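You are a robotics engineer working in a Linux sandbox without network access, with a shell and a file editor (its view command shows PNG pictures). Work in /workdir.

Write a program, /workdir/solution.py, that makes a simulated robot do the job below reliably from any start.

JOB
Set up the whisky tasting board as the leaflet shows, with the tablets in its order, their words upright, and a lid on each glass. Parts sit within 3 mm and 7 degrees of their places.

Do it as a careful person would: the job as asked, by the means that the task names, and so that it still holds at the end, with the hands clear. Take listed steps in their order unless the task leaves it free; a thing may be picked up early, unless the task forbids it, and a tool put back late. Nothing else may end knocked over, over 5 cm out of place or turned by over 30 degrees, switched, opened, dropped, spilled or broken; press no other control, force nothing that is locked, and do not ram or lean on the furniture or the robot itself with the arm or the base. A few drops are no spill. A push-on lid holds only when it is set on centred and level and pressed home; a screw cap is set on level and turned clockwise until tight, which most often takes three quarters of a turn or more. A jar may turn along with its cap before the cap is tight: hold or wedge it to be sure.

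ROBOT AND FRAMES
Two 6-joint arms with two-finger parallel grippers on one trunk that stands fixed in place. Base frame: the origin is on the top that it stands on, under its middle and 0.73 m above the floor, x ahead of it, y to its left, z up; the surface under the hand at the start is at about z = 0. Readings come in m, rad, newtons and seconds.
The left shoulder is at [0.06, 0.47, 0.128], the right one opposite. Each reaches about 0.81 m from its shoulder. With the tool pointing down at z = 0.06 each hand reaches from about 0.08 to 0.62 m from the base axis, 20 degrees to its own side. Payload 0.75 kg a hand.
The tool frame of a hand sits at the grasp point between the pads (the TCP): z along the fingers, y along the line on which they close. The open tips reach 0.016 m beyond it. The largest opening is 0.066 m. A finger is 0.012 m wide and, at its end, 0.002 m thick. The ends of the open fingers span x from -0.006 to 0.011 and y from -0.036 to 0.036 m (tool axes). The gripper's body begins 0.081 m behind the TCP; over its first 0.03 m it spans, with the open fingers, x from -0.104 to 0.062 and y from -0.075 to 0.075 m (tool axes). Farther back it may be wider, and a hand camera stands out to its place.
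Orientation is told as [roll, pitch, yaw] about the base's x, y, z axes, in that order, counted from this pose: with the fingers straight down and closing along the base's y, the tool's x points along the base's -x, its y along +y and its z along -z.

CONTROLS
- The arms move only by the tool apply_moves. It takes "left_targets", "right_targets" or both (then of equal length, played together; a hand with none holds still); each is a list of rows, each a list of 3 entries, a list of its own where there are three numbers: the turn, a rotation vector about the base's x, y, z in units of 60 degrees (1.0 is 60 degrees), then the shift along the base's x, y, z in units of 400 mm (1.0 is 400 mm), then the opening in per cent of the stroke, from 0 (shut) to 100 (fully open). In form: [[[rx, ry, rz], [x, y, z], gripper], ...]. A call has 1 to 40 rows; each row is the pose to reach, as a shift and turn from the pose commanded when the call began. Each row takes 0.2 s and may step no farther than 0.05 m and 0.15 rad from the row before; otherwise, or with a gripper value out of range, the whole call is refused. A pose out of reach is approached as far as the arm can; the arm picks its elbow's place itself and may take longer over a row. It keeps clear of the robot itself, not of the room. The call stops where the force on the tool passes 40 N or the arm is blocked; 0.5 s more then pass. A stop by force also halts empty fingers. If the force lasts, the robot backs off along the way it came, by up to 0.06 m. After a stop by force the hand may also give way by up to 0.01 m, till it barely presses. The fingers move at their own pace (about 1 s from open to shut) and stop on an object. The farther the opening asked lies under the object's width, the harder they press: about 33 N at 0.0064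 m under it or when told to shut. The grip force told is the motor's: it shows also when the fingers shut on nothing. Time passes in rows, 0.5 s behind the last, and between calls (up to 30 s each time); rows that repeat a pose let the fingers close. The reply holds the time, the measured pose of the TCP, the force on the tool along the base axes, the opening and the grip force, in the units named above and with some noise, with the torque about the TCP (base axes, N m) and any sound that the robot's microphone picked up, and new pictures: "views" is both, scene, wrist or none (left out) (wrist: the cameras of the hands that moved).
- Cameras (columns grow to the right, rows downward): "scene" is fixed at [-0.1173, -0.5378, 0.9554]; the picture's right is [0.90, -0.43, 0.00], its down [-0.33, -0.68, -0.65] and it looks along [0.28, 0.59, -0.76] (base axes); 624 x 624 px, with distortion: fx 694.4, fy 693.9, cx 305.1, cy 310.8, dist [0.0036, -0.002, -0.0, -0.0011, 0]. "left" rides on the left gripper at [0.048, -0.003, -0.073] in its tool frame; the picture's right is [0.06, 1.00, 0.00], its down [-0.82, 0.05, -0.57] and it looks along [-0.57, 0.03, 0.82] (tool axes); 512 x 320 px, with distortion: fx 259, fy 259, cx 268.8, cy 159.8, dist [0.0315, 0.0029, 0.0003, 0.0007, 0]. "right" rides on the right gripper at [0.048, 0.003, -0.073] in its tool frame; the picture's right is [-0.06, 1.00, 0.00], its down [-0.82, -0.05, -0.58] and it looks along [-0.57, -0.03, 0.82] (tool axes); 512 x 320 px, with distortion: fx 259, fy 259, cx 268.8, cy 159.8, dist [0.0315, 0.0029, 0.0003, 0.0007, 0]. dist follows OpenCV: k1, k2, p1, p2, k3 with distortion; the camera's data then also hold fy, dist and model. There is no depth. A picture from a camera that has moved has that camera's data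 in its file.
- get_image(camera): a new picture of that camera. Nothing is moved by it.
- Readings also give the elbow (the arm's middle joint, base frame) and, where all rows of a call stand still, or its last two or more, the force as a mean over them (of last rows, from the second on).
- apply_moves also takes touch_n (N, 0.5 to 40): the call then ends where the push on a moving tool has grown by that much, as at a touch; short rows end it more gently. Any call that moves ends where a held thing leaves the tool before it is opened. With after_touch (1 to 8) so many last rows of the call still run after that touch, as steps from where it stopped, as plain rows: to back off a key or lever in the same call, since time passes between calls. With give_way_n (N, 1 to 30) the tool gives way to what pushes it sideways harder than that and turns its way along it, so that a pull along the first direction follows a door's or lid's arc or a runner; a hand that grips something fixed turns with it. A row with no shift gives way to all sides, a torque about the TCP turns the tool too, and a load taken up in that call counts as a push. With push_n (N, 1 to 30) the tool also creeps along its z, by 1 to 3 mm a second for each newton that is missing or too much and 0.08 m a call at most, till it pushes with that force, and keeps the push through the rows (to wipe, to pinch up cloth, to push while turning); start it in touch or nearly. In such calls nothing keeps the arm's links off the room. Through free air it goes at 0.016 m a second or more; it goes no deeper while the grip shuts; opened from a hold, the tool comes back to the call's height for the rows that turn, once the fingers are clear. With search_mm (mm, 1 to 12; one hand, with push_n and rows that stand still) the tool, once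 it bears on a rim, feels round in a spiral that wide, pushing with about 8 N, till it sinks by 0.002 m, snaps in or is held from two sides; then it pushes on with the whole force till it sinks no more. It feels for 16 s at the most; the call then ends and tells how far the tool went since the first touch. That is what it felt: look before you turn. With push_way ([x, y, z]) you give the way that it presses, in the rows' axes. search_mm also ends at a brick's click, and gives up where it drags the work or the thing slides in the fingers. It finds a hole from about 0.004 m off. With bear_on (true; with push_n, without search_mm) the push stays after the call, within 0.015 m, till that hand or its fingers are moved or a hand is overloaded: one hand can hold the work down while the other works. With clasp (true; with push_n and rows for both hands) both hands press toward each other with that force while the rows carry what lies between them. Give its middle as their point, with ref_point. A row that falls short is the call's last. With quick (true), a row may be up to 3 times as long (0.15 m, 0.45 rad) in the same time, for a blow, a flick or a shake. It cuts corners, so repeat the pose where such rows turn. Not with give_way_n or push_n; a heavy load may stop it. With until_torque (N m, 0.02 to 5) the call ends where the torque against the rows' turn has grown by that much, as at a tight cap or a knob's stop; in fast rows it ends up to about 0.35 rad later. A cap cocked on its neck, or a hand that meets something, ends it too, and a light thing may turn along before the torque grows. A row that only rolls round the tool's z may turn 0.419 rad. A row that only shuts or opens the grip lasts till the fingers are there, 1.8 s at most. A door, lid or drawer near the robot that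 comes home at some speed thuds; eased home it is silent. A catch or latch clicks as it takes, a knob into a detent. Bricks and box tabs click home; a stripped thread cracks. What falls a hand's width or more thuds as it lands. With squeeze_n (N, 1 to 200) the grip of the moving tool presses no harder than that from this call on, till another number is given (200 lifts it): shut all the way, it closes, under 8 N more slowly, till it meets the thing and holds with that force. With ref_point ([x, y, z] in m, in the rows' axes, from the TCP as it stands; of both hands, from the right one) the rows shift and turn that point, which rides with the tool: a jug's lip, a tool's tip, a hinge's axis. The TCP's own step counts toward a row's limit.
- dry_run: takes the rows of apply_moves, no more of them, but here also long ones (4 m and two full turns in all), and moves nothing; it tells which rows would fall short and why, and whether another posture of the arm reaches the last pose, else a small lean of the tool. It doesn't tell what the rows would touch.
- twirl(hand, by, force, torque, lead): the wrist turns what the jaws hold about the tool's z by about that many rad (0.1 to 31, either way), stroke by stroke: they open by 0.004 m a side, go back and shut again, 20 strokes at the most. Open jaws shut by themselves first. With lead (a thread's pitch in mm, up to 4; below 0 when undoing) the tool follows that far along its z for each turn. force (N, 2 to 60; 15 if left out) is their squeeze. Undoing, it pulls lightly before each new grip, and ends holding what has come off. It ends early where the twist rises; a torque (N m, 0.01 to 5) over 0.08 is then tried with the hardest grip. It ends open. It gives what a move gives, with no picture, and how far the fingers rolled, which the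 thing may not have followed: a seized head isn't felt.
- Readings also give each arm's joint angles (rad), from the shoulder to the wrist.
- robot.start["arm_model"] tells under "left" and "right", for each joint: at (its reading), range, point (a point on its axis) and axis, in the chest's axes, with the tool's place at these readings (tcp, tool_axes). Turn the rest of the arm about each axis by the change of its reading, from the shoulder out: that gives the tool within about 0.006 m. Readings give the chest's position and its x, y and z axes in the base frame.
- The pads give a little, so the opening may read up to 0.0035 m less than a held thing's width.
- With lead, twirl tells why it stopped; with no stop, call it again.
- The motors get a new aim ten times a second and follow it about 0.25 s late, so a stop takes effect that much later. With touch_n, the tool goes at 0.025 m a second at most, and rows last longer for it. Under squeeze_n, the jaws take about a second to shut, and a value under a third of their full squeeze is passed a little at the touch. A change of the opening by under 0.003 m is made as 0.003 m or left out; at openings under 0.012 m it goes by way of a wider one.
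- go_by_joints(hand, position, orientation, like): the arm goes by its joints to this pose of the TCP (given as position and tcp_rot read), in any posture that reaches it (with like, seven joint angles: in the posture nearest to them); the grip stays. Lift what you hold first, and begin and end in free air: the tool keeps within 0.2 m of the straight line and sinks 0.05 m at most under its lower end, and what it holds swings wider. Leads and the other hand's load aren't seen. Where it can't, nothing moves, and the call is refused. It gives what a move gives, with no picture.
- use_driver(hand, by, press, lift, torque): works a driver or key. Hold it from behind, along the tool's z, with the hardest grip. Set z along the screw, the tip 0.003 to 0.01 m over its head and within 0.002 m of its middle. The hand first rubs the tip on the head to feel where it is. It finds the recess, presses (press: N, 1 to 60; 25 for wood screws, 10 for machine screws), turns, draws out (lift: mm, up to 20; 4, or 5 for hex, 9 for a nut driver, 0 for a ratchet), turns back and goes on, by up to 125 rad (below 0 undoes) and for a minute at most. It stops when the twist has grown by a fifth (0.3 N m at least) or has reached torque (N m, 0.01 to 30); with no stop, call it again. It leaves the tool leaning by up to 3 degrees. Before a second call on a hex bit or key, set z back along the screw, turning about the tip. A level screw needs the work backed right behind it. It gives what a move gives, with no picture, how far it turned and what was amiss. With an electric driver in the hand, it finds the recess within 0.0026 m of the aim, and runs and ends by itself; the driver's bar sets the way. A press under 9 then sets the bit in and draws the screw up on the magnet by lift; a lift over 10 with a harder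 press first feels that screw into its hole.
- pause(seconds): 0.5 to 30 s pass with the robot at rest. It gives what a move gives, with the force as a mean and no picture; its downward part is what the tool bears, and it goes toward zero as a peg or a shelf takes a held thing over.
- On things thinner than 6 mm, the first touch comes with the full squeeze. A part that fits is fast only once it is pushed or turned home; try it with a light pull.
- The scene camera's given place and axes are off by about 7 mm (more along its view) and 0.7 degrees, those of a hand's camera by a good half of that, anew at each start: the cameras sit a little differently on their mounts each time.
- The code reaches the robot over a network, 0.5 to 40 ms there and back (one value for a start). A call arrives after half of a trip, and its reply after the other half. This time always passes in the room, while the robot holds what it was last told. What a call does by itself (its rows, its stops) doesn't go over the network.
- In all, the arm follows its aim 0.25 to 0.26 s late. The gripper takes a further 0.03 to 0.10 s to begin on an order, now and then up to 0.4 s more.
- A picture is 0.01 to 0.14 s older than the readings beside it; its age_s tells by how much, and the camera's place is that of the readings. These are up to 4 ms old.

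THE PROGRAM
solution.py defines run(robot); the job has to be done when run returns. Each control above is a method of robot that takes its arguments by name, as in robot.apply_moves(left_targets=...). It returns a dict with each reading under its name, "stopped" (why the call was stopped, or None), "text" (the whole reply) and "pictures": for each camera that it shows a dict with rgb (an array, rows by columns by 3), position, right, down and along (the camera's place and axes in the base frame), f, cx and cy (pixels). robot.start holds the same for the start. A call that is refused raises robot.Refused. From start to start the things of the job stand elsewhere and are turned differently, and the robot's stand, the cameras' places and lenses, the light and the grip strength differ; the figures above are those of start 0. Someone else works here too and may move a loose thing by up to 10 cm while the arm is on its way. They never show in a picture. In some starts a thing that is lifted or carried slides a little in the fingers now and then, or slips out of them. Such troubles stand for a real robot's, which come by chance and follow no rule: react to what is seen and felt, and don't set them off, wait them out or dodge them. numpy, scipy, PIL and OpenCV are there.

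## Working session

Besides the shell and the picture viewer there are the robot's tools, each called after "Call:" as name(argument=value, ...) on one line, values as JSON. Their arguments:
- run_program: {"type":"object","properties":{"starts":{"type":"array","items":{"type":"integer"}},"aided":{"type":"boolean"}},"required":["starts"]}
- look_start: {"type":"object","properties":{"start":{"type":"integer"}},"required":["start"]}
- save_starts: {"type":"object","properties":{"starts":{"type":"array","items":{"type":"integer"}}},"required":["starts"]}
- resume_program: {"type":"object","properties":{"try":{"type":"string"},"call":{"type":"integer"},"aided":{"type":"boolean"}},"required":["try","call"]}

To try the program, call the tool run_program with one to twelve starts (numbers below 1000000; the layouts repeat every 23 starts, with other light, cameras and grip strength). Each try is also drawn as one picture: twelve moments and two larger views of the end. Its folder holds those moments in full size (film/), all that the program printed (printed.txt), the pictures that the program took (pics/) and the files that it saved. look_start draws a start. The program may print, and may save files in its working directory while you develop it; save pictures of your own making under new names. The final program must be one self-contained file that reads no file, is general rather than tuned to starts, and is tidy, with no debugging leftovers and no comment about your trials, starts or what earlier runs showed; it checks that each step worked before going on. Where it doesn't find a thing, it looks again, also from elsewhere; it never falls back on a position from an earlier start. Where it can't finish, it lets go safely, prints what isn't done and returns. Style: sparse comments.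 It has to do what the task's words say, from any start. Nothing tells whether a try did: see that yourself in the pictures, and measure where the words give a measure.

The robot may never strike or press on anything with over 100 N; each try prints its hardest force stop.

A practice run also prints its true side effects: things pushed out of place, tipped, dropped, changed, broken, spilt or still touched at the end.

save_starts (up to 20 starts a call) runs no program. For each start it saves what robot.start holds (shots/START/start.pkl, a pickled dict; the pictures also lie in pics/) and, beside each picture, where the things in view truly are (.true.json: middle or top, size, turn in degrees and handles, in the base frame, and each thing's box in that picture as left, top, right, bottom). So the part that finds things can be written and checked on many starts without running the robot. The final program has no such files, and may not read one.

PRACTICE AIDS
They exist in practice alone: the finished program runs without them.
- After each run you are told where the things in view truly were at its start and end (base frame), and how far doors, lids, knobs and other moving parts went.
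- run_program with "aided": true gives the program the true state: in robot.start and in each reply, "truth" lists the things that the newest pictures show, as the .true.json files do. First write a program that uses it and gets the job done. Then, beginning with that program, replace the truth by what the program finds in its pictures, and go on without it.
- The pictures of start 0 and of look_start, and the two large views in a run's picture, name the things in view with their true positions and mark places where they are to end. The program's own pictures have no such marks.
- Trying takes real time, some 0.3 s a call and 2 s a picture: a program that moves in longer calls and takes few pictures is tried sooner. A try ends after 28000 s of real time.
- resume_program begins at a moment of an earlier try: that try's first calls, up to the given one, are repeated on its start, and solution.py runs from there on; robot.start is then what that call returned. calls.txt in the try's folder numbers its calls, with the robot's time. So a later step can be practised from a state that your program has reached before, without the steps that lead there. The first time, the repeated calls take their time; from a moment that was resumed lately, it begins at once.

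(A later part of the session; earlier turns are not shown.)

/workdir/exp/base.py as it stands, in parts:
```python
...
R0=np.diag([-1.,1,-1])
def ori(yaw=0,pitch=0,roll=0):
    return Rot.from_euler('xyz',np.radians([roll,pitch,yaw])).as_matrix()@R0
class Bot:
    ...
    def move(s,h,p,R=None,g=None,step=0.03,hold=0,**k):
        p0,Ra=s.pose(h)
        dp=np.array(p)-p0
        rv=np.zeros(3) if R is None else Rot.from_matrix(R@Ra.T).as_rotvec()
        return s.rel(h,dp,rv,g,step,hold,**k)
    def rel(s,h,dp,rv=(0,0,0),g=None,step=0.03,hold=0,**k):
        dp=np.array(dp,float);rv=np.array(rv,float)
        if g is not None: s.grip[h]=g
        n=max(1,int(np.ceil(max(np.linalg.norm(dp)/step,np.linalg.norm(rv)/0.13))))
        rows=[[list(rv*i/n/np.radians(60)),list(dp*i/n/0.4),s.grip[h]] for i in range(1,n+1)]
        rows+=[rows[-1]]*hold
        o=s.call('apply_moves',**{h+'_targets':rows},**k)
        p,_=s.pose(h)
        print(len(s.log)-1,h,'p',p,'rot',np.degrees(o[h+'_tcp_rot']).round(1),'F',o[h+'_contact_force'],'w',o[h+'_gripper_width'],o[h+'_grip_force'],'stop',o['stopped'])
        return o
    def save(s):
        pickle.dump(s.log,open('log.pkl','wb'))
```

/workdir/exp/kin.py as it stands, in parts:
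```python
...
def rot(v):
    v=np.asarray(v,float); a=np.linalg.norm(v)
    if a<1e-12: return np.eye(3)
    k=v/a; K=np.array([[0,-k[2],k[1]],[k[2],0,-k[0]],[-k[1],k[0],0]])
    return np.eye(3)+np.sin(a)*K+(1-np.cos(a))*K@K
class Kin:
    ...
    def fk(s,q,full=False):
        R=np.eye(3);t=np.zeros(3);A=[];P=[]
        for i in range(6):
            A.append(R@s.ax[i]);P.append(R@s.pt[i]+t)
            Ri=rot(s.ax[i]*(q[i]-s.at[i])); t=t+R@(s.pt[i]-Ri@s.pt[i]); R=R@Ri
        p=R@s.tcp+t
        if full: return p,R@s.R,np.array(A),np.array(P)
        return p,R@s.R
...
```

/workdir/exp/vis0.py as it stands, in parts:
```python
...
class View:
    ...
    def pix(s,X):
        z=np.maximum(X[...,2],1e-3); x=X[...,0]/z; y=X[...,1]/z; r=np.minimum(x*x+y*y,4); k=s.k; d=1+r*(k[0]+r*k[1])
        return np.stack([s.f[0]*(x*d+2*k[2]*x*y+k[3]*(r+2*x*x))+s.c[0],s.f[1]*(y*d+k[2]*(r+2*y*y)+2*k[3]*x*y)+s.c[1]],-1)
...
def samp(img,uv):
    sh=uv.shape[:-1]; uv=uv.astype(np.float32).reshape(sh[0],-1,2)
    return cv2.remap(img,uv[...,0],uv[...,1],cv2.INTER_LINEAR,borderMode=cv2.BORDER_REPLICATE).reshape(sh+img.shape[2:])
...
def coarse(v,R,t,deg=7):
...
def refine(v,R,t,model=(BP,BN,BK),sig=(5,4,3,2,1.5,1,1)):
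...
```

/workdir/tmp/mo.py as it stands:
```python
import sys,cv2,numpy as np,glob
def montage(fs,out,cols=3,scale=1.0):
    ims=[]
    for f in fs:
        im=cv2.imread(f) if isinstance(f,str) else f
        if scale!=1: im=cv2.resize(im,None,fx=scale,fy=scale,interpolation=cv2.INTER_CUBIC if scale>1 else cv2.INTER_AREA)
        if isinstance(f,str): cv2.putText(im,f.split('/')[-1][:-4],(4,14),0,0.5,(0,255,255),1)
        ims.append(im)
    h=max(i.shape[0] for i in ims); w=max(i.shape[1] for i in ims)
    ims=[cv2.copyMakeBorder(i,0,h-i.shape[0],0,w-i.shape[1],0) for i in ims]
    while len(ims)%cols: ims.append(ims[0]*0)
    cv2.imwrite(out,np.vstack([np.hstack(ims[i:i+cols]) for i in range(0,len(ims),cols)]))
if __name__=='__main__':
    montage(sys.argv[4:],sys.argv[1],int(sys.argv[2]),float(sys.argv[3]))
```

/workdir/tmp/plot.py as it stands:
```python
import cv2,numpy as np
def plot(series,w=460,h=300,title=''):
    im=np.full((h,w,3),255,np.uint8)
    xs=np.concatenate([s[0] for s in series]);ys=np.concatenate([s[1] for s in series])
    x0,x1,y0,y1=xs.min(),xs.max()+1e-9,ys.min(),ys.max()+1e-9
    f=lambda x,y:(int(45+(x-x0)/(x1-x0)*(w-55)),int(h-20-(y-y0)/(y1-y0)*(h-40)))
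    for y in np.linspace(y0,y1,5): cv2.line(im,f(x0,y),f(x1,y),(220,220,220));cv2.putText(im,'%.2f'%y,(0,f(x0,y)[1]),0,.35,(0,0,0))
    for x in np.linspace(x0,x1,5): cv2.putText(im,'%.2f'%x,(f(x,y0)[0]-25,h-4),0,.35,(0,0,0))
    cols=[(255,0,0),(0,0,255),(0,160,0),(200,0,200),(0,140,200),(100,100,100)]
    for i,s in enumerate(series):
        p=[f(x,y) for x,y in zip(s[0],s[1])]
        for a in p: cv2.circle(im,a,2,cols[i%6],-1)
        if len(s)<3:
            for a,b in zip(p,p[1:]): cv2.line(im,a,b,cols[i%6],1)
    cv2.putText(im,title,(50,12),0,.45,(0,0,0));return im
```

View /workdir/tmp/a.png

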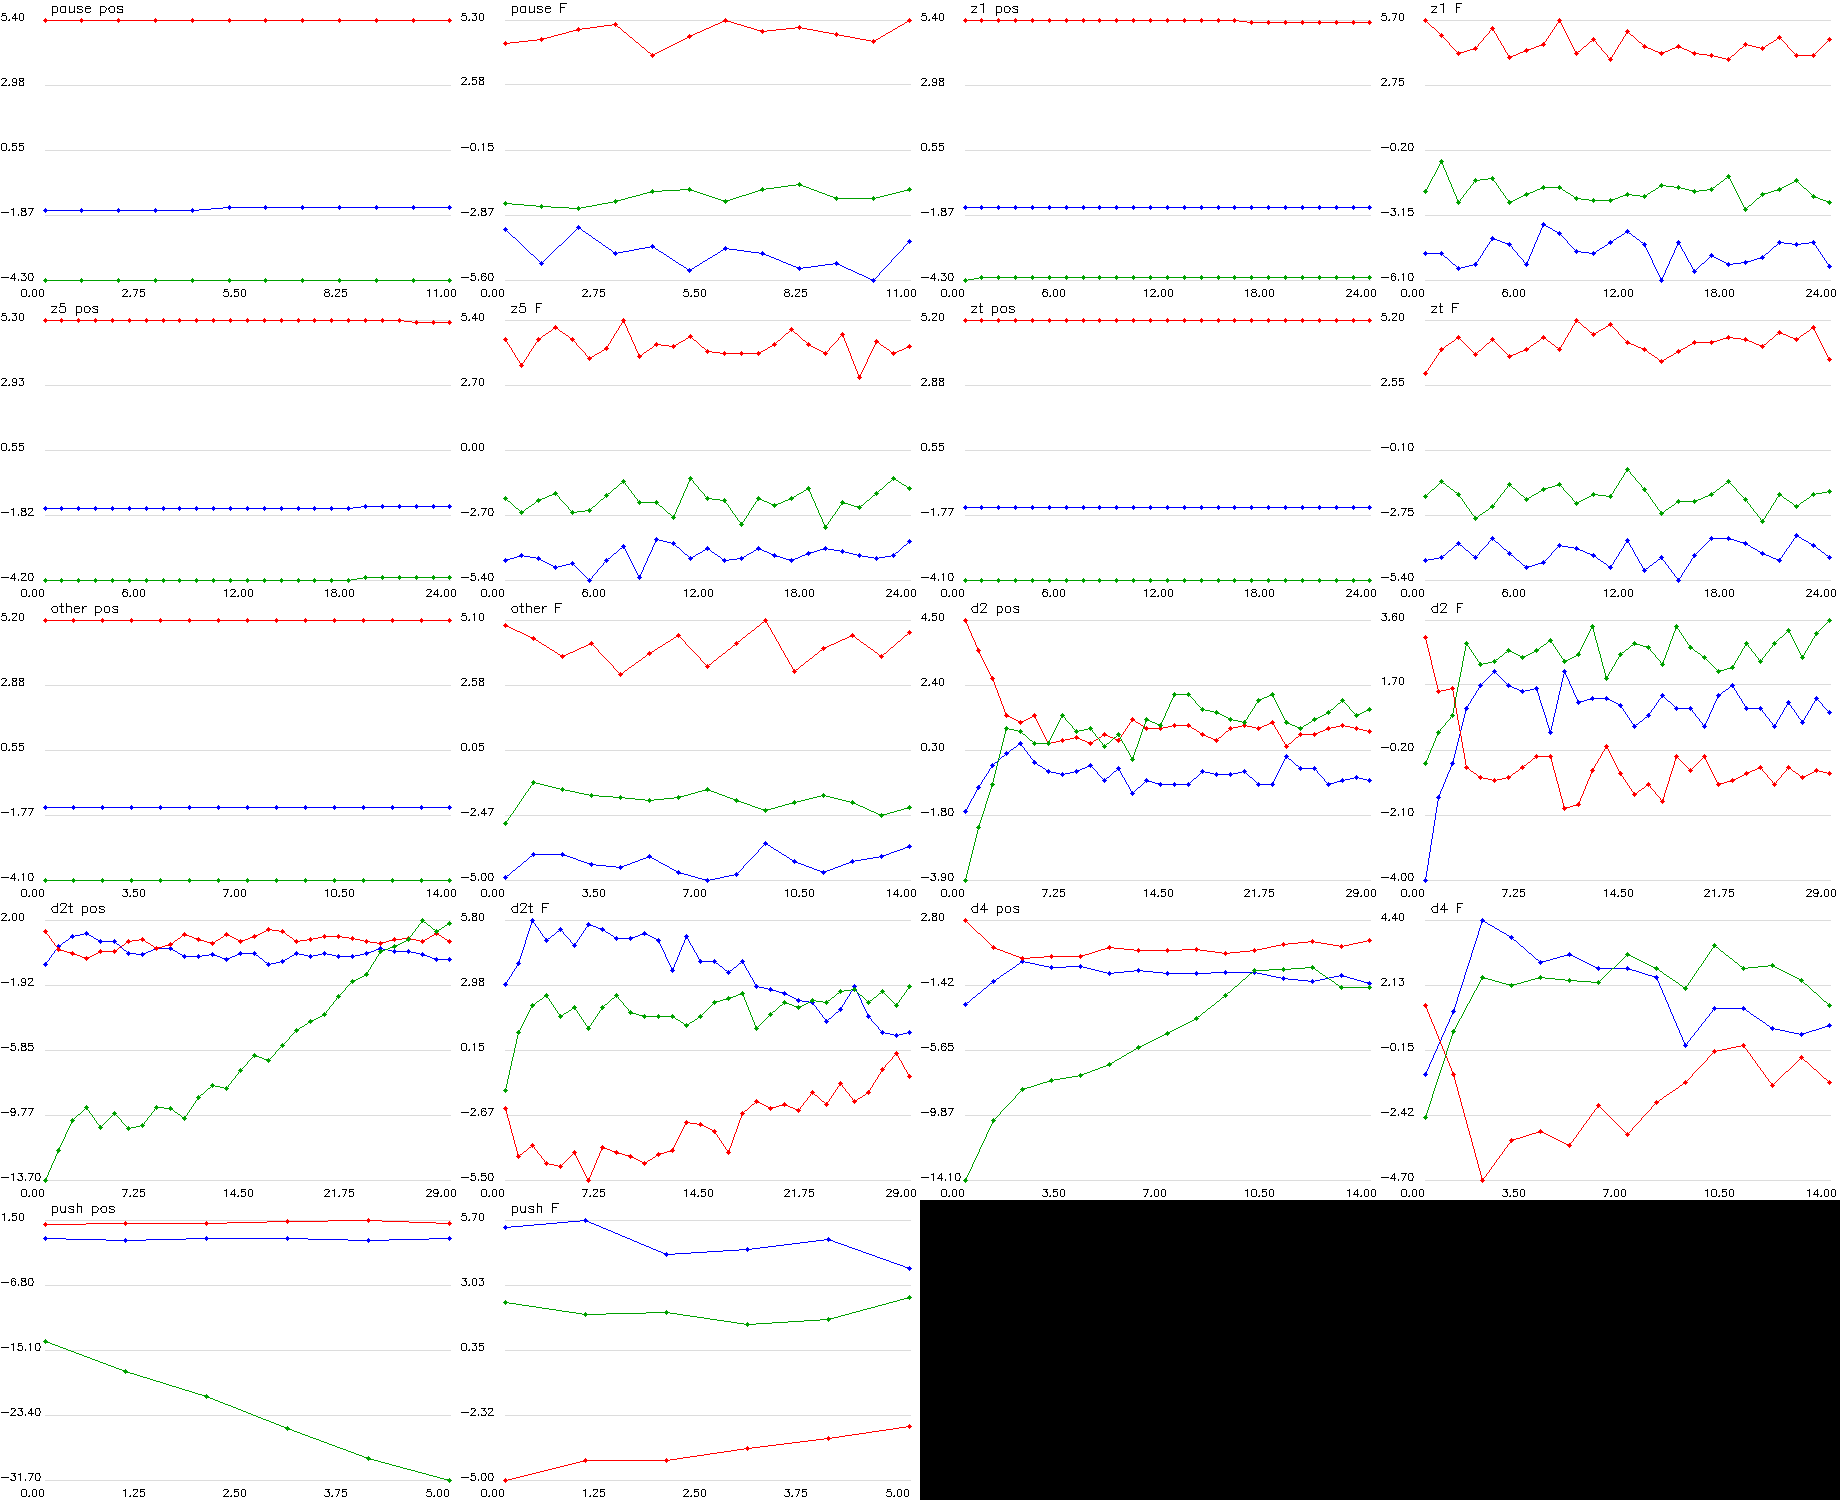

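```bash
cd /workdir; cat > tmp/t.py <<'E'
import sys;sys.path.insert(0,'tmp');sys.path.insert(0,'exp')
import pickle,numpy as np,glob
from plot import *;from mo import montage
D=pickle.load(open('tmp/cal2.pkl','rb'))
ims=[]
for j in range(6):
    S=[]
    for h in('left','right'):
      rows=[r for (s,hh),d in D.items() if hh==h for r in d[2]]
      for sg in(1,-1):
        rr=[r for r in rows if r['dq'][j]*sg>0.04]
        x=np.array([r['g'][j] if j in(1,3,4) else r['dq'][j] for r in rr]);y=np.degrees([r['e'][j] for r in rr])
        S.append((x,y,0));print(j,h,sg,y.mean().round(2),y.std().round(2))
    ims.append(plot(S,500,330,'joint %d'%j))
montage(ims,'tmp/a.png')
E
python3 tmp/t.py
cat exp/base.py exp/kin.py | sed 's/^        print(len/        0 and print(len/' > solution.py; cat >> solution.py <<'E'
def run(robot):
    b=Bot(robot); rng=np.random.default_rng(1)
    B=[t for t in robot.start['truth'] if t['name']=='tasting board'][0]; c=np.array(B['centre'])
    L='left'
    def M(p,R,h=L,**k): return b.move(h,p,R,hold=2,views='wrist',**k)
    try:
        b.move('right',[0.25,-0.35,0.28],ori(0,0))
        for h in ('left','right'):
            s=1 if h=='left' else -1
            n=0
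            if h=='right': b.move('left',[0.25,0.45,0.28],ori(0,0))
            while n<12:
                yaw=rng.uniform(-150,60) if h=='left' else rng.uniform(-20,140)
                R=ori(yaw,rng.uniform(-15,30),rng.uniform(-15,15))
                al=R@np.array([-0.42,0,0.91]); z=rng.uniform(0.17,0.25)
                tgt=c+[0,rng.uniform(-0.06,0.06) if h=='left' else -0.08,0]
                p=tgt-al*(z+0.05)/-al[2]-R@np.array([0.048,0,-0.073]); 
                w=p-R[:,2]*0.2
                if p[2]<0.17 or p[0]>c[0]+0.03 or w[0]>c[0]+0.05 or np.linalg.norm(w-[0.06,0.47*s,0.128])>0.585 or np.hypot(w[0],w[1])<0.2 or np.hypot(w[0]-.06,w[1]-.47*s)<0.15: continue
                pr=np.array(b.last[h+'_tcp_rot'])
                if abs(np.degrees(pr[2])-yaw)>160: continue
                b.move(h,p,R,hold=2,views='wrist'); n+=1
        b.move('right',[0.2,-0.2,0.25],ori(30,0))
        R_='right'
        # jug (225,-60), lid (118,-120), glass (410,-148) from the right arm
        M([0.14,-0.17,0.12],ori(110,-10),R_)
        M([0.125,-0.16,0.04],ori(100,-35),R_)
        M([0.128,-0.17,0.035],ori(100,-48),R_)
        M([0.17,-0.17,0.10],ori(60,-35),R_)
        M([0.18,-0.12,0.04],ori(50,-45),R_)
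        M([0.18,-0.12,0.08],ori(50,-40),R_)
        M([0.225,-0.06,0.12],ori(50,10),R_)
        M([0.225,-0.06,0.10],ori(20,-10),R_)
        M([0.25,-0.15,0.15],ori(0,-10),R_)
        M([0.32,-0.15,0.10],ori(0,-30),R_)
        M([0.33,-0.15,0.085],ori(0,-45),R_)
        M([0.36,-0.15,0.17],ori(0,-10),R_)
        M([0.41,-0.148,0.17],ori(0,0),R_)
        M([0.30,-0.15,0.2],ori(0,0),R_)
        # look at the right gripper with the left camera
        b.move(R_,[0.28,-0.05,0.20],ori(0,0))
        M([0.22,0.30,0.28],ori(-80,-20))
        M([0.26,0.17,0.30],ori(-85,-50))
        M([0.26,0.12,0.24],ori(-85,-50))
        M([0.26,0.17,0.30],ori(-85,-50))
        b.move(R_,[0.28,-0.05,0.20],ori(90,0))
        M([0.26,0.17,0.301],ori(-85,-50))
        M([0.26,0.14,0.24],ori(-85,-50))
    finally:
        b.save()
E
```

```text
0 left 1 0.06 0.18
0 left -1 -0.21 0.36
0 right 1 0.15 0.22
0 right -1 -0.18 0.19
1 left 1 -0.16 0.7
1 left -1 -1.44 0.6
1 right 1 -1.04 0.92
1 right -1 -2.75 0.58
2 left 1 0.49 0.47
2 left -1 -0.43 0.44
2 right 1 0.76 0.76
2 right -1 0.65 0.93
3 left 1 0.28 0.37
3 left -1 -0.16 0.42
3 right 1 0.46 0.49
3 right -1 0.22 0.58
4 left 1 -0.34 0.38
4 left -1 -0.77 0.42
4 right 1 -0.98 0.57
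4 right -1 -0.77 0.55
5 left 1 0.3 0.75
5 left -1 -0.09 0.44
5 right 1 0.49 0.35
5 right -1 -0.11 0.32
```

View /workdir/tmp/a.png

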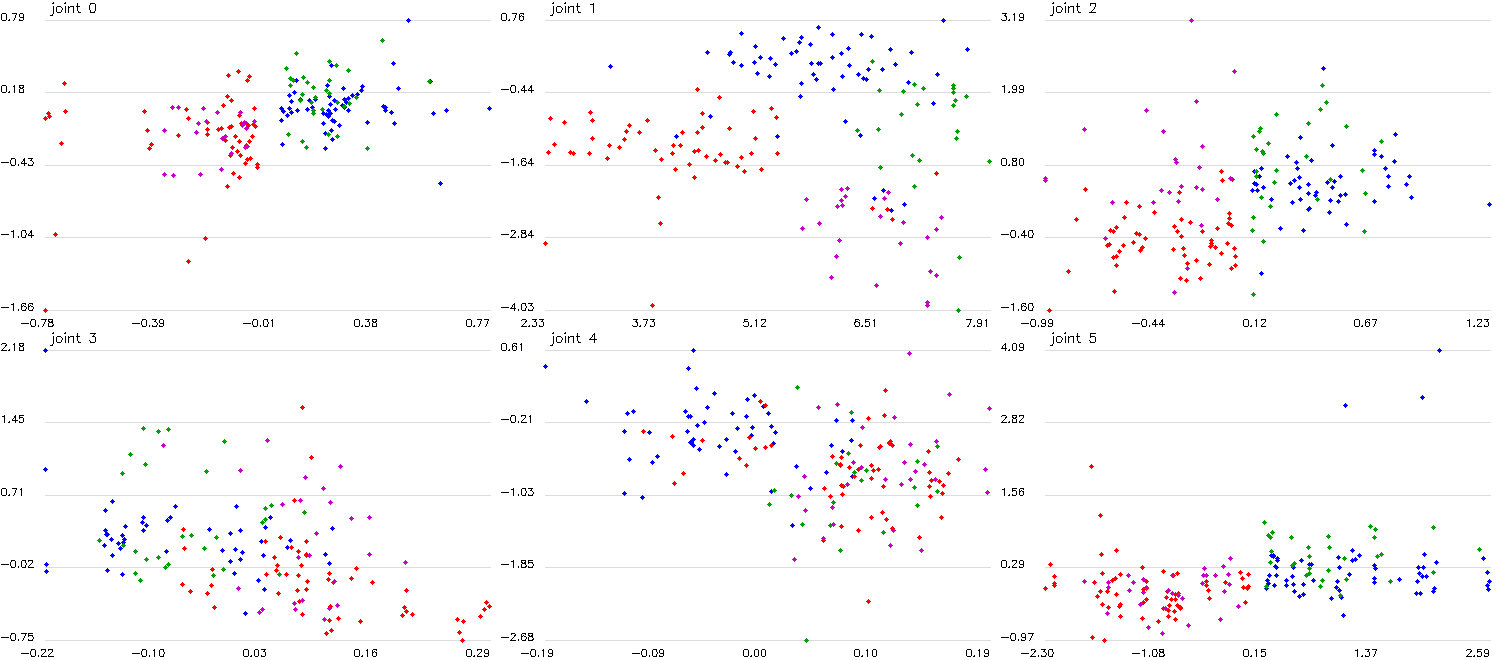

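Call:
run_program(starts=[0], aided=true)

```text
start 0: the program ran to its end; ended at 103 s after 49 calls; force stops 0; side effects: none; picture: runs/007_start0/film.png
truly, at the start (base frame, m): tasting board middle [0.381, 0.131, 0.012], turned -80.0 degrees; nosing glass middle [0.452, 0.46, 0.063], turned 172.0 degrees; nosing lid middle [0.098, 0.15, 0.013], turned -116.0 degrees; yellow tablet middle [0.213, 0.27, 0.027], turned -90.0 degrees; nosing glass middle [0.337, 0.374, 0.063], turned 101.0 degrees; nosing lid middle [0.152, 0.046, 0.013], turned -66.0 degrees; red tablet middle [0.213, 0.2, 0.027], turned -90.0 degrees; nosing glass middle [0.41, -0.148, 0.063], turned 134.0 degrees; nosing lid middle [0.118, -0.12, 0.013], turned 62.0 degrees; blue tablet middle [0.213, 0.34, 0.027], turned -90.0 degrees; little jug middle [0.225, -0.06, 0.034], turned 113.0 degrees; perished seal middle [0.408, -0.49, 0.004], turned 90.0 degrees; optic top middle [0.408, -0.41, 0.01], turned 90.0 degrees; sight glass middle [0.408, -0.33, 0.026], turned 90.0 degrees; optic leaflet middle [0.577, -0.37, 0.133], turned -90.0 degrees; corked nut middle [0.408, -0.26, 0.021], turned 90.0 degrees
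truly, at the end (base frame, m): tasting board middle [0.381, 0.131, 0.012], turned -80.0 degrees; nosing glass middle [0.452, 0.46, 0.063], turned 172.0 degrees; nosing lid middle [0.098, 0.15, 0.013], turned -116.0 degrees; yellow tablet middle [0.213, 0.27, 0.027], turned -90.0 degrees; nosing glass middle [0.337, 0.374, 0.063], turned 101.0 degrees; nosing lid middle [0.152, 0.046, 0.013], turned -66.0 degrees; red tablet middle [0.213, 0.2, 0.027], turned -90.0 degrees; nosing glass middle [0.41, -0.148, 0.063], turned 134.0 degrees; nosing lid middle [0.118, -0.12, 0.013], turned 62.0 degrees; blue tablet middle [0.213, 0.34, 0.027], turned -90.0 degrees; little jug middle [0.224, -0.06, 0.034], turned 113.0 degrees; scrap tray middle [0.278, -0.235, 0.011], turned -90.0 degrees; corked nut middle [0.408, -0.26, 0.021], turned 90.0 degrees; sight glass middle [0.408, -0.33, 0.026], turned 90.0 degrees; tasting board leaflet middle [0.577, 0.16, 0.133], turned -90.0 degrees; optic top middle [0.408, -0.41, 0.01], turned 90.0 degrees
```

```bash
cd /workdir; python3 tmp/mo.py tmp/a.png 3 1.2 $(ls runs/007_start0/pics/*right.png | tail -n 14 | sed -n '2,3p;5,8p;10,12p') $(ls runs/007_start0/pics/*left.png | tail -n 6)
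```

```text
(no output)
```

View /workdir/tmp/a.png

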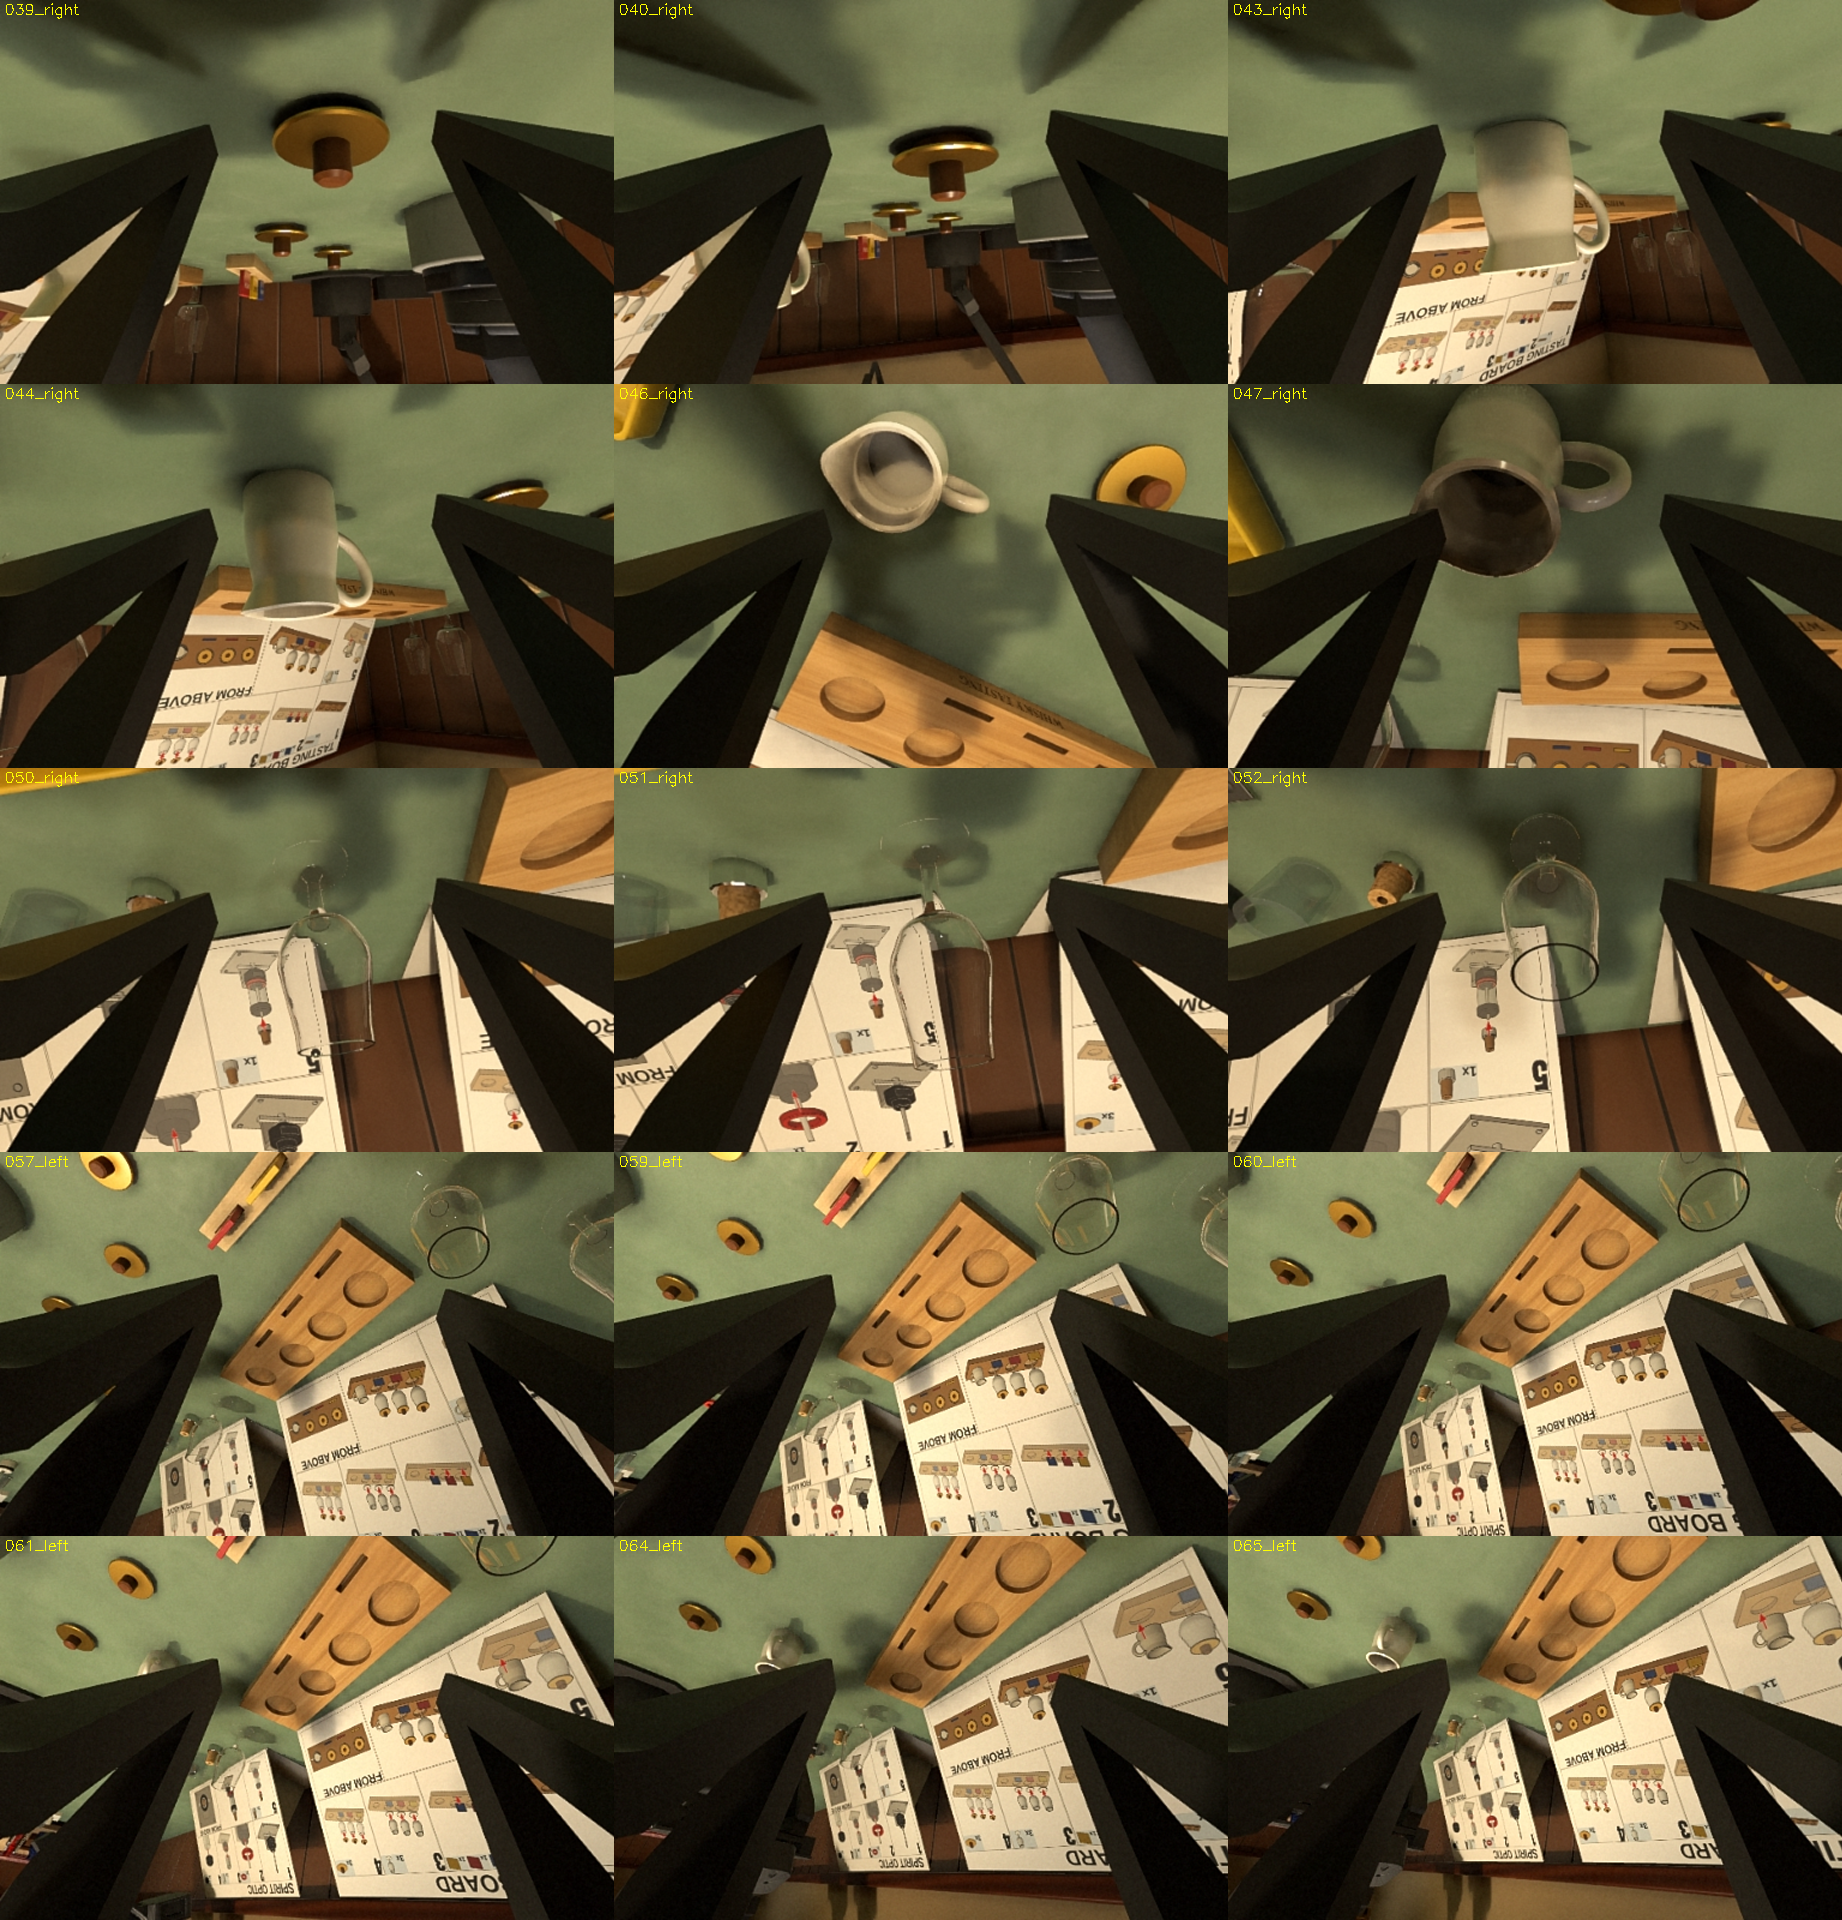

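```bash
cd /workdir; cat > tmp/cal3.py <<'E'
import sys;sys.path.insert(0,'exp');sys.path.insert(0,'tmp')
from vis0 import *;from base import *;from mo import montage
from scipy.optimize import least_squares
np.set_printoptions(precision=2,suppress=True,linewidth=170)
def lg(R): return Rot.from_matrix(R).as_rotvec()
def calibrate(L,upto):
    B=[t for t in L[0][2]['truth'] if t['name']=='tasting board'][0]
    K={h:Kin(L[0][2],h) for h in('left','right')}
    Rb=rot([0,0,np.radians(B['yaw'])]);tb=np.array(B['centre'][:2]+[0]);rows=[]
    def row(o,h):
        q=np.array(o[h+'_joint angles'])[J];p=np.array(o[h+'_position']);R=Rot.from_euler('xyz',o[h+'_tcp_rot']).as_matrix()@R0
        v=View(o['pictures'][h]);return dict(h=h,q=q,p=p,R=R,cp=R.T@(v.p-p),cR=R.T@v.R,v=v,w=o[h+'_gripper_width'])
    for n,a,o in L[1:upto]:
        for h in o['pictures']:
            r=row(o,h);v=r['v']
            if r['w']<0.06: continue
            R1,t1=coarse(v,v.R.T@Rb,v.R.T@(tb-v.p));r['bR'],r['bt'],inf=refine(v,R1,t1)
            if inf['good']>150 and inf['good']>.8*inf['n']: rows.append(r)
    def cam(r,x):
        x=x[:12] if r['h']=='left' else x[12:24];k=K[r['h']]
        p0,Ra=k.fk(r['q']);p1,R1=k.fk(r['q']+x[:6]);p=r['p']+p1-p0;R=R1@Ra.T@r['R']
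        return p+R@(r['cp']+x[6:9]),R@rot(x[9:12])@r['cR'],p,R
    def res(x):
        o=[];Rb=rot([0,0,np.radians(B['yaw'])+x[26]]);t=tb+[x[24],x[25],0]
        for r in rows:
            pc,Rc,_,_=cam(r,x);Rt=Rb@r['bR'].T;pt=t-Rt@r['bt'];o.append(np.r_[(pt-pc)*1000,np.degrees(lg(Rt@Rc.T))*4])
        return np.r_[np.ravel(o),x[:24]/np.tile([.05]*6+[.003]*3+[.006]*3,2)*.5,x[24:26]/.0005,x[26]/.005]
    x=least_squares(res,np.zeros(27),x_scale=.01,loss='soft_l1').x
    def view(o,h):
        r=row(o,h);v=r['v'];v.p,v.R,v.tp,v.tR=cam(r,x);v.w_=r['w'];return v
    return view,x
if __name__=='__main__':
    L=pickle.load(open('runs/007_start0/log.pkl','rb'));view,x=calibrate(L,28);print(np.degrees(x[:6]),x[6:9]*1e3,np.degrees(x[12:18]),x[18:21]*1e3,x[24:]*1e3)
    V={i:view(o,h) for i,(n,a,o) in enumerate(L) for h in o['pictures'] if i>26}
    pickle.dump(V,open('tmp/V7.pkl','wb'))
    for i in range(40,50): print(i,L[i][2]['left_position'],np.degrees(L[i][2]['left_tcp_rot']),L[i][2]['stopped'])
    def side(v,c,u,W,H,s,z0=-5):
        a,z=np.meshgrid(np.arange(-W,W,1/s),np.arange(H,z0,-1/s));P=np.array([c[0],c[1],0])+(a[...,None]*u+z[...,None]*np.array([0,0,1]))/1000
        im=samp(v.rgb[...,::-1].copy(),v.pix((P-v.p)@v.R));im=np.clip(im*1.3,0,255).astype(np.uint8)
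        for k in range(-W//10*10+10,W,10):
            for zz in range(0,H,5 if H<50 else 10): cv2.circle(im,(int((k+W)*s),int((H-zz)*s)),1,(255,0,0) if k and zz else (0,0,255),-1)
        return im
    def perp(v,c): d=np.array([c[0],c[1],0])-v.p;u=np.array([d[1],-d[0],0]);return u/np.linalg.norm(u)
    print(list(V))
    lid=(.118,-.12);g=(.41,-.148);ja=np.array([np.cos(np.radians(113)),np.sin(np.radians(113)),0]);j=np.array([.225,-.06,0])-ja*.0095
    ims=[np.vstack([side(V[29],lid,perp(V[29],lid),30,35,9),side(V[30],lid,perp(V[30],lid),30,35,9)]),side(V[32],j,ja,50,85,7),side(V[38],g,perp(V[38],g),40,135,5.5)]
    h=max(i.shape[0] for i in ims);cv2.imwrite('tmp/a.png',np.hstack([cv2.copyMakeBorder(i,0,h-i.shape[0],0,0,0) for i in ims]))
    for i in (29,30,32,38): print(V[i].p)
    # room corner at rail
    def tri(obs):
        A=np.zeros((3,3));b=np.zeros(3)
        for s,uv in obs:
            v=View(pickle.load(open(f'shots/{s}/start.pkl','rb'))['pictures']['scene'],False);d=v.R@np.r_[(np.array(uv)-v.c)/v.f,1];d/=np.linalg.norm(d);M=np.eye(3)-np.outer(d,d);A+=M;b+=M@v.p
        return np.linalg.solve(A,b)
    print('rail',tri([(0,(425,5)),(1,(252,130)),(4,(275,170)),(13,(250,108)),(18,(385,70)),(20,(360,67))]),'table',tri([(0,(412,139)),(20,(361,165)),(18,(380,176)),(17,(362,148)),(19,(412,89))]))
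E
python3 tmp/cal3.py
```

```text
[ 0.19  0.37 -0.9  -1.32  1.7   4.04] [-4.28 -3.05  7.13] [ 1.07 -0.04  0.55 -1.08 -2.45  5.84] [-4.68  0.4   0.73] [0.15 0.42 6.58]
40 [0.2521, 0.4464, 0.2831] [-0.17  0.17  0.57] None
41 [0.2521, 0.4464, 0.2831] [-0.17  0.17  0.57] None
42 [0.2521, 0.4464, 0.2831] [-0.17  0.17  0.57] None
43 [0.2327, 0.3547, 0.2816] [ -4.01 -13.12 -50.36] stopped in row 10 (left hand): the arm was blocked (upper arm on something outside); the commanded pose is now the measured one
44 [0.2383, 0.346, 0.2841] [ -4.41 -15.99 -50.13] stopped in row 3 (left hand): the arm was blocked (upper arm on something outside); the commanded pose is now the measured one
45 [0.2442, 0.3387, 0.2844] [ -4.41 -18.62 -50.59] stopped in row 3 (left hand): the arm was blocked (upper arm on something outside); the commanded pose is now the measured one
46 [0.249, 0.3269, 0.2885] [ -4.93 -22.29 -52.02] stopped in row 3 (left hand): the arm was blocked (upper arm on something outside); the commanded pose is now the measured one
47 [0.2489, 0.3273, 0.2884] [ -4.93 -22.17 -52.02] None
48 [0.2546, 0.3156, 0.2941] [ -4.81 -26.3  -53.97] stopped in row 3 (left hand): the arm was blocked (upper arm on something outside); the commanded pose is now the measured one
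49 [0.2584, 0.3109, 0.292] [ -4.93 -28.02 -53.69] stopped in row 3 (left hand): the arm was blocked (upper arm on something outside); the commanded pose is now the measured one
[28, 29, 30, 31, 32, 33, 34, 35, 36, 37, 38, 39, 40, 41, 43, 44, 45, 46, 48, 49]
[ 0.13 -0.24  0.07]
[ 0.13 -0.26  0.05]
[ 0.11 -0.18  0.07]
[ 0.24 -0.14  0.1 ]
rail [0.69 0.6  0.3 ] table [0.67 0.55 0.03]
```

View /workdir/tmp/a.png

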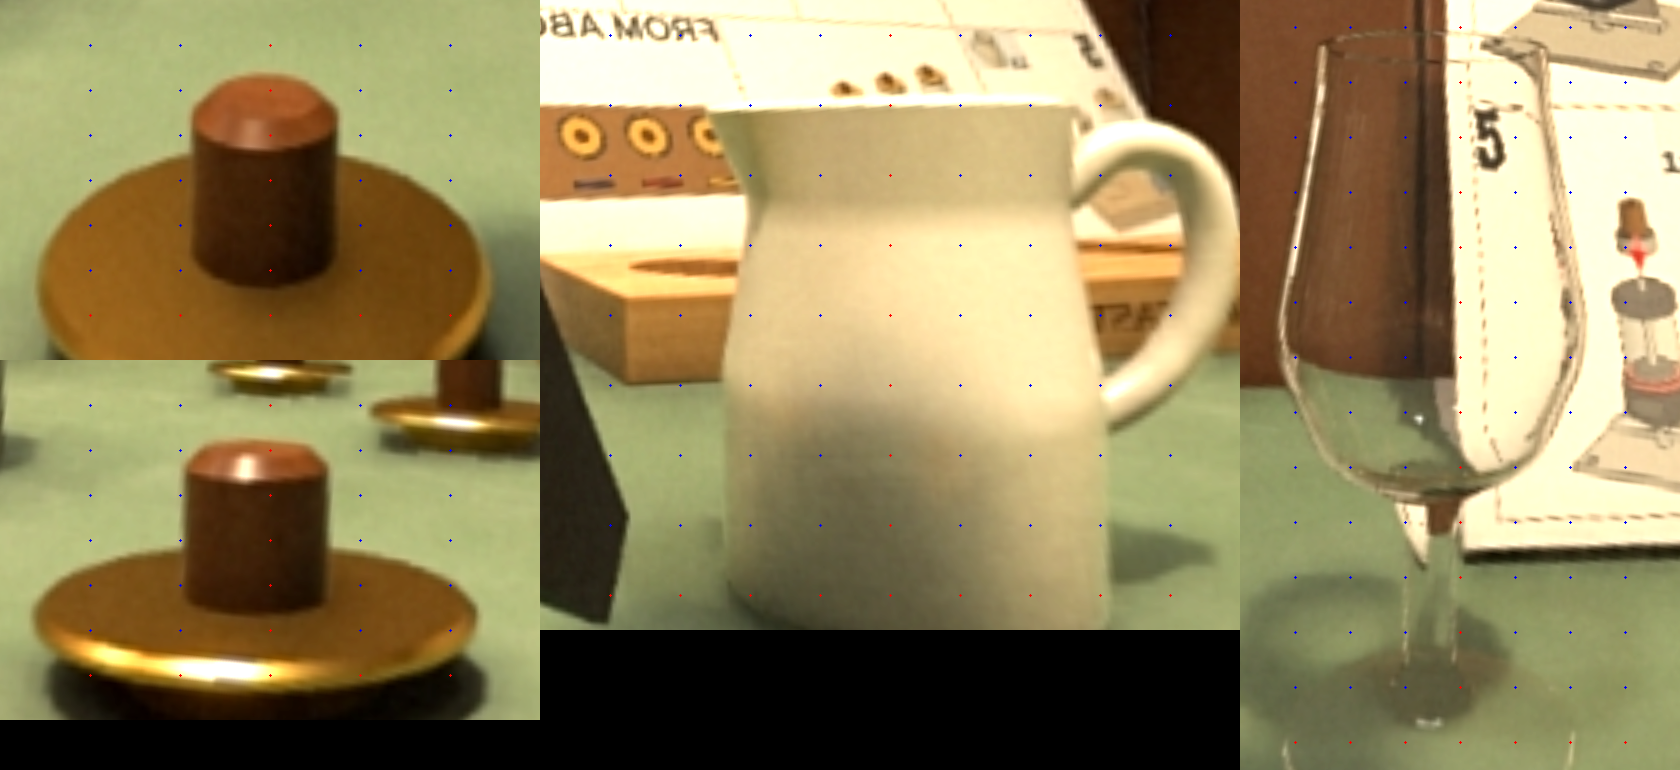

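```bash
cd /workdir
cat > tmp/t.py <<'E'
import sys;sys.path.insert(0,'tmp');sys.path.insert(0,'exp')
from cal3 import *
ims=[]
for s,h in[(5,'right'),(6,'left'),(2,'left'),(10,'right'),(19,'left'),(3,'right')]:
    d=pickle.load(open(f'shots/{s}/start.pkl','rb'));v=View(d['pictures']['scene'],False)
    p=np.array(d[h+'_position']);R=Rot.from_euler('xyz',d[h+'_tcp_rot']).as_matrix()@R0
    pr=lambda X:v.pix((np.array(X)@R.T+p-v.p)@v.R)
    c=pr([[-.02,0,-.1]])[0];k=2.4
    M=np.array([[k,0,250-k*c[0]],[0,k,230-k*c[1]]]);im=cv2.warpAffine(np.clip(v.rgb[...,::-1]*1.8,0,255).astype(np.uint8),M,(500,460),flags=cv2.INTER_CUBIC)
    for (lo,hi),col in[(([-.104,-.075,-.111],[.062,.075,-.081]),(0,255,0)),(([-.13,-.03,-.15],[-.03,.03,-.08]),(0,0,255)),(([-.006,-.036,0],[.011,.036,.016]),(255,0,0))]:
        C=np.array([[x,y,z] for x in(lo[0],hi[0]) for y in(lo[1],hi[1]) for z in(lo[2],hi[2])]);u=(pr(C)@M[:,:2].T+M[:,2]).astype(int)
        for a in range(8):
            for b in(1,2,4):
                if not a&b: cv2.line(im,tuple(u[a]),tuple(u[a|b]),col,1)
    ims.append(im)
montage(ims,'tmp/a.png')
E
python3 tmp/t.py
cat > tmp/fing.py <<'E'
import sys;sys.path.insert(0,'tmp');sys.path.insert(0,'exp')
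from cal3 import *
Vs={}
for s in(0,1,2,4):
    L=pickle.load(open(f'runs/004_start{s}/log.pkl','rb'));view,x=calibrate(L,99)
    for h in('left','right'): Vs[s,h]=[view(o,h) for n,a,o in L[1:] if h in o['pictures']][-9:]
pickle.dump(Vs,open('tmp/Vf.pkl','wb'))
ims=[]
for v in Vs[0,'right'][3:8]:
    im=np.clip(255*(v.rgb[...,::-1]/255)**.6,0,255).astype(np.uint8)[80:,:300].copy();im=cv2.resize(im,None,fx=2,fy=2)
    for a in range(0,300,20):
        for b in range(80,320,20): cv2.circle(im,(a*2,(b-80)*2),1,(0,0,255) if a%100==0 and b%100==0 else (255,255,0),-1)
    ims.append(im)
montage(ims[:1]+ims[2:3]+ims[4:],'tmp/b.png')
E
python3 tmp/fing.py
```

```text
(no output)
```

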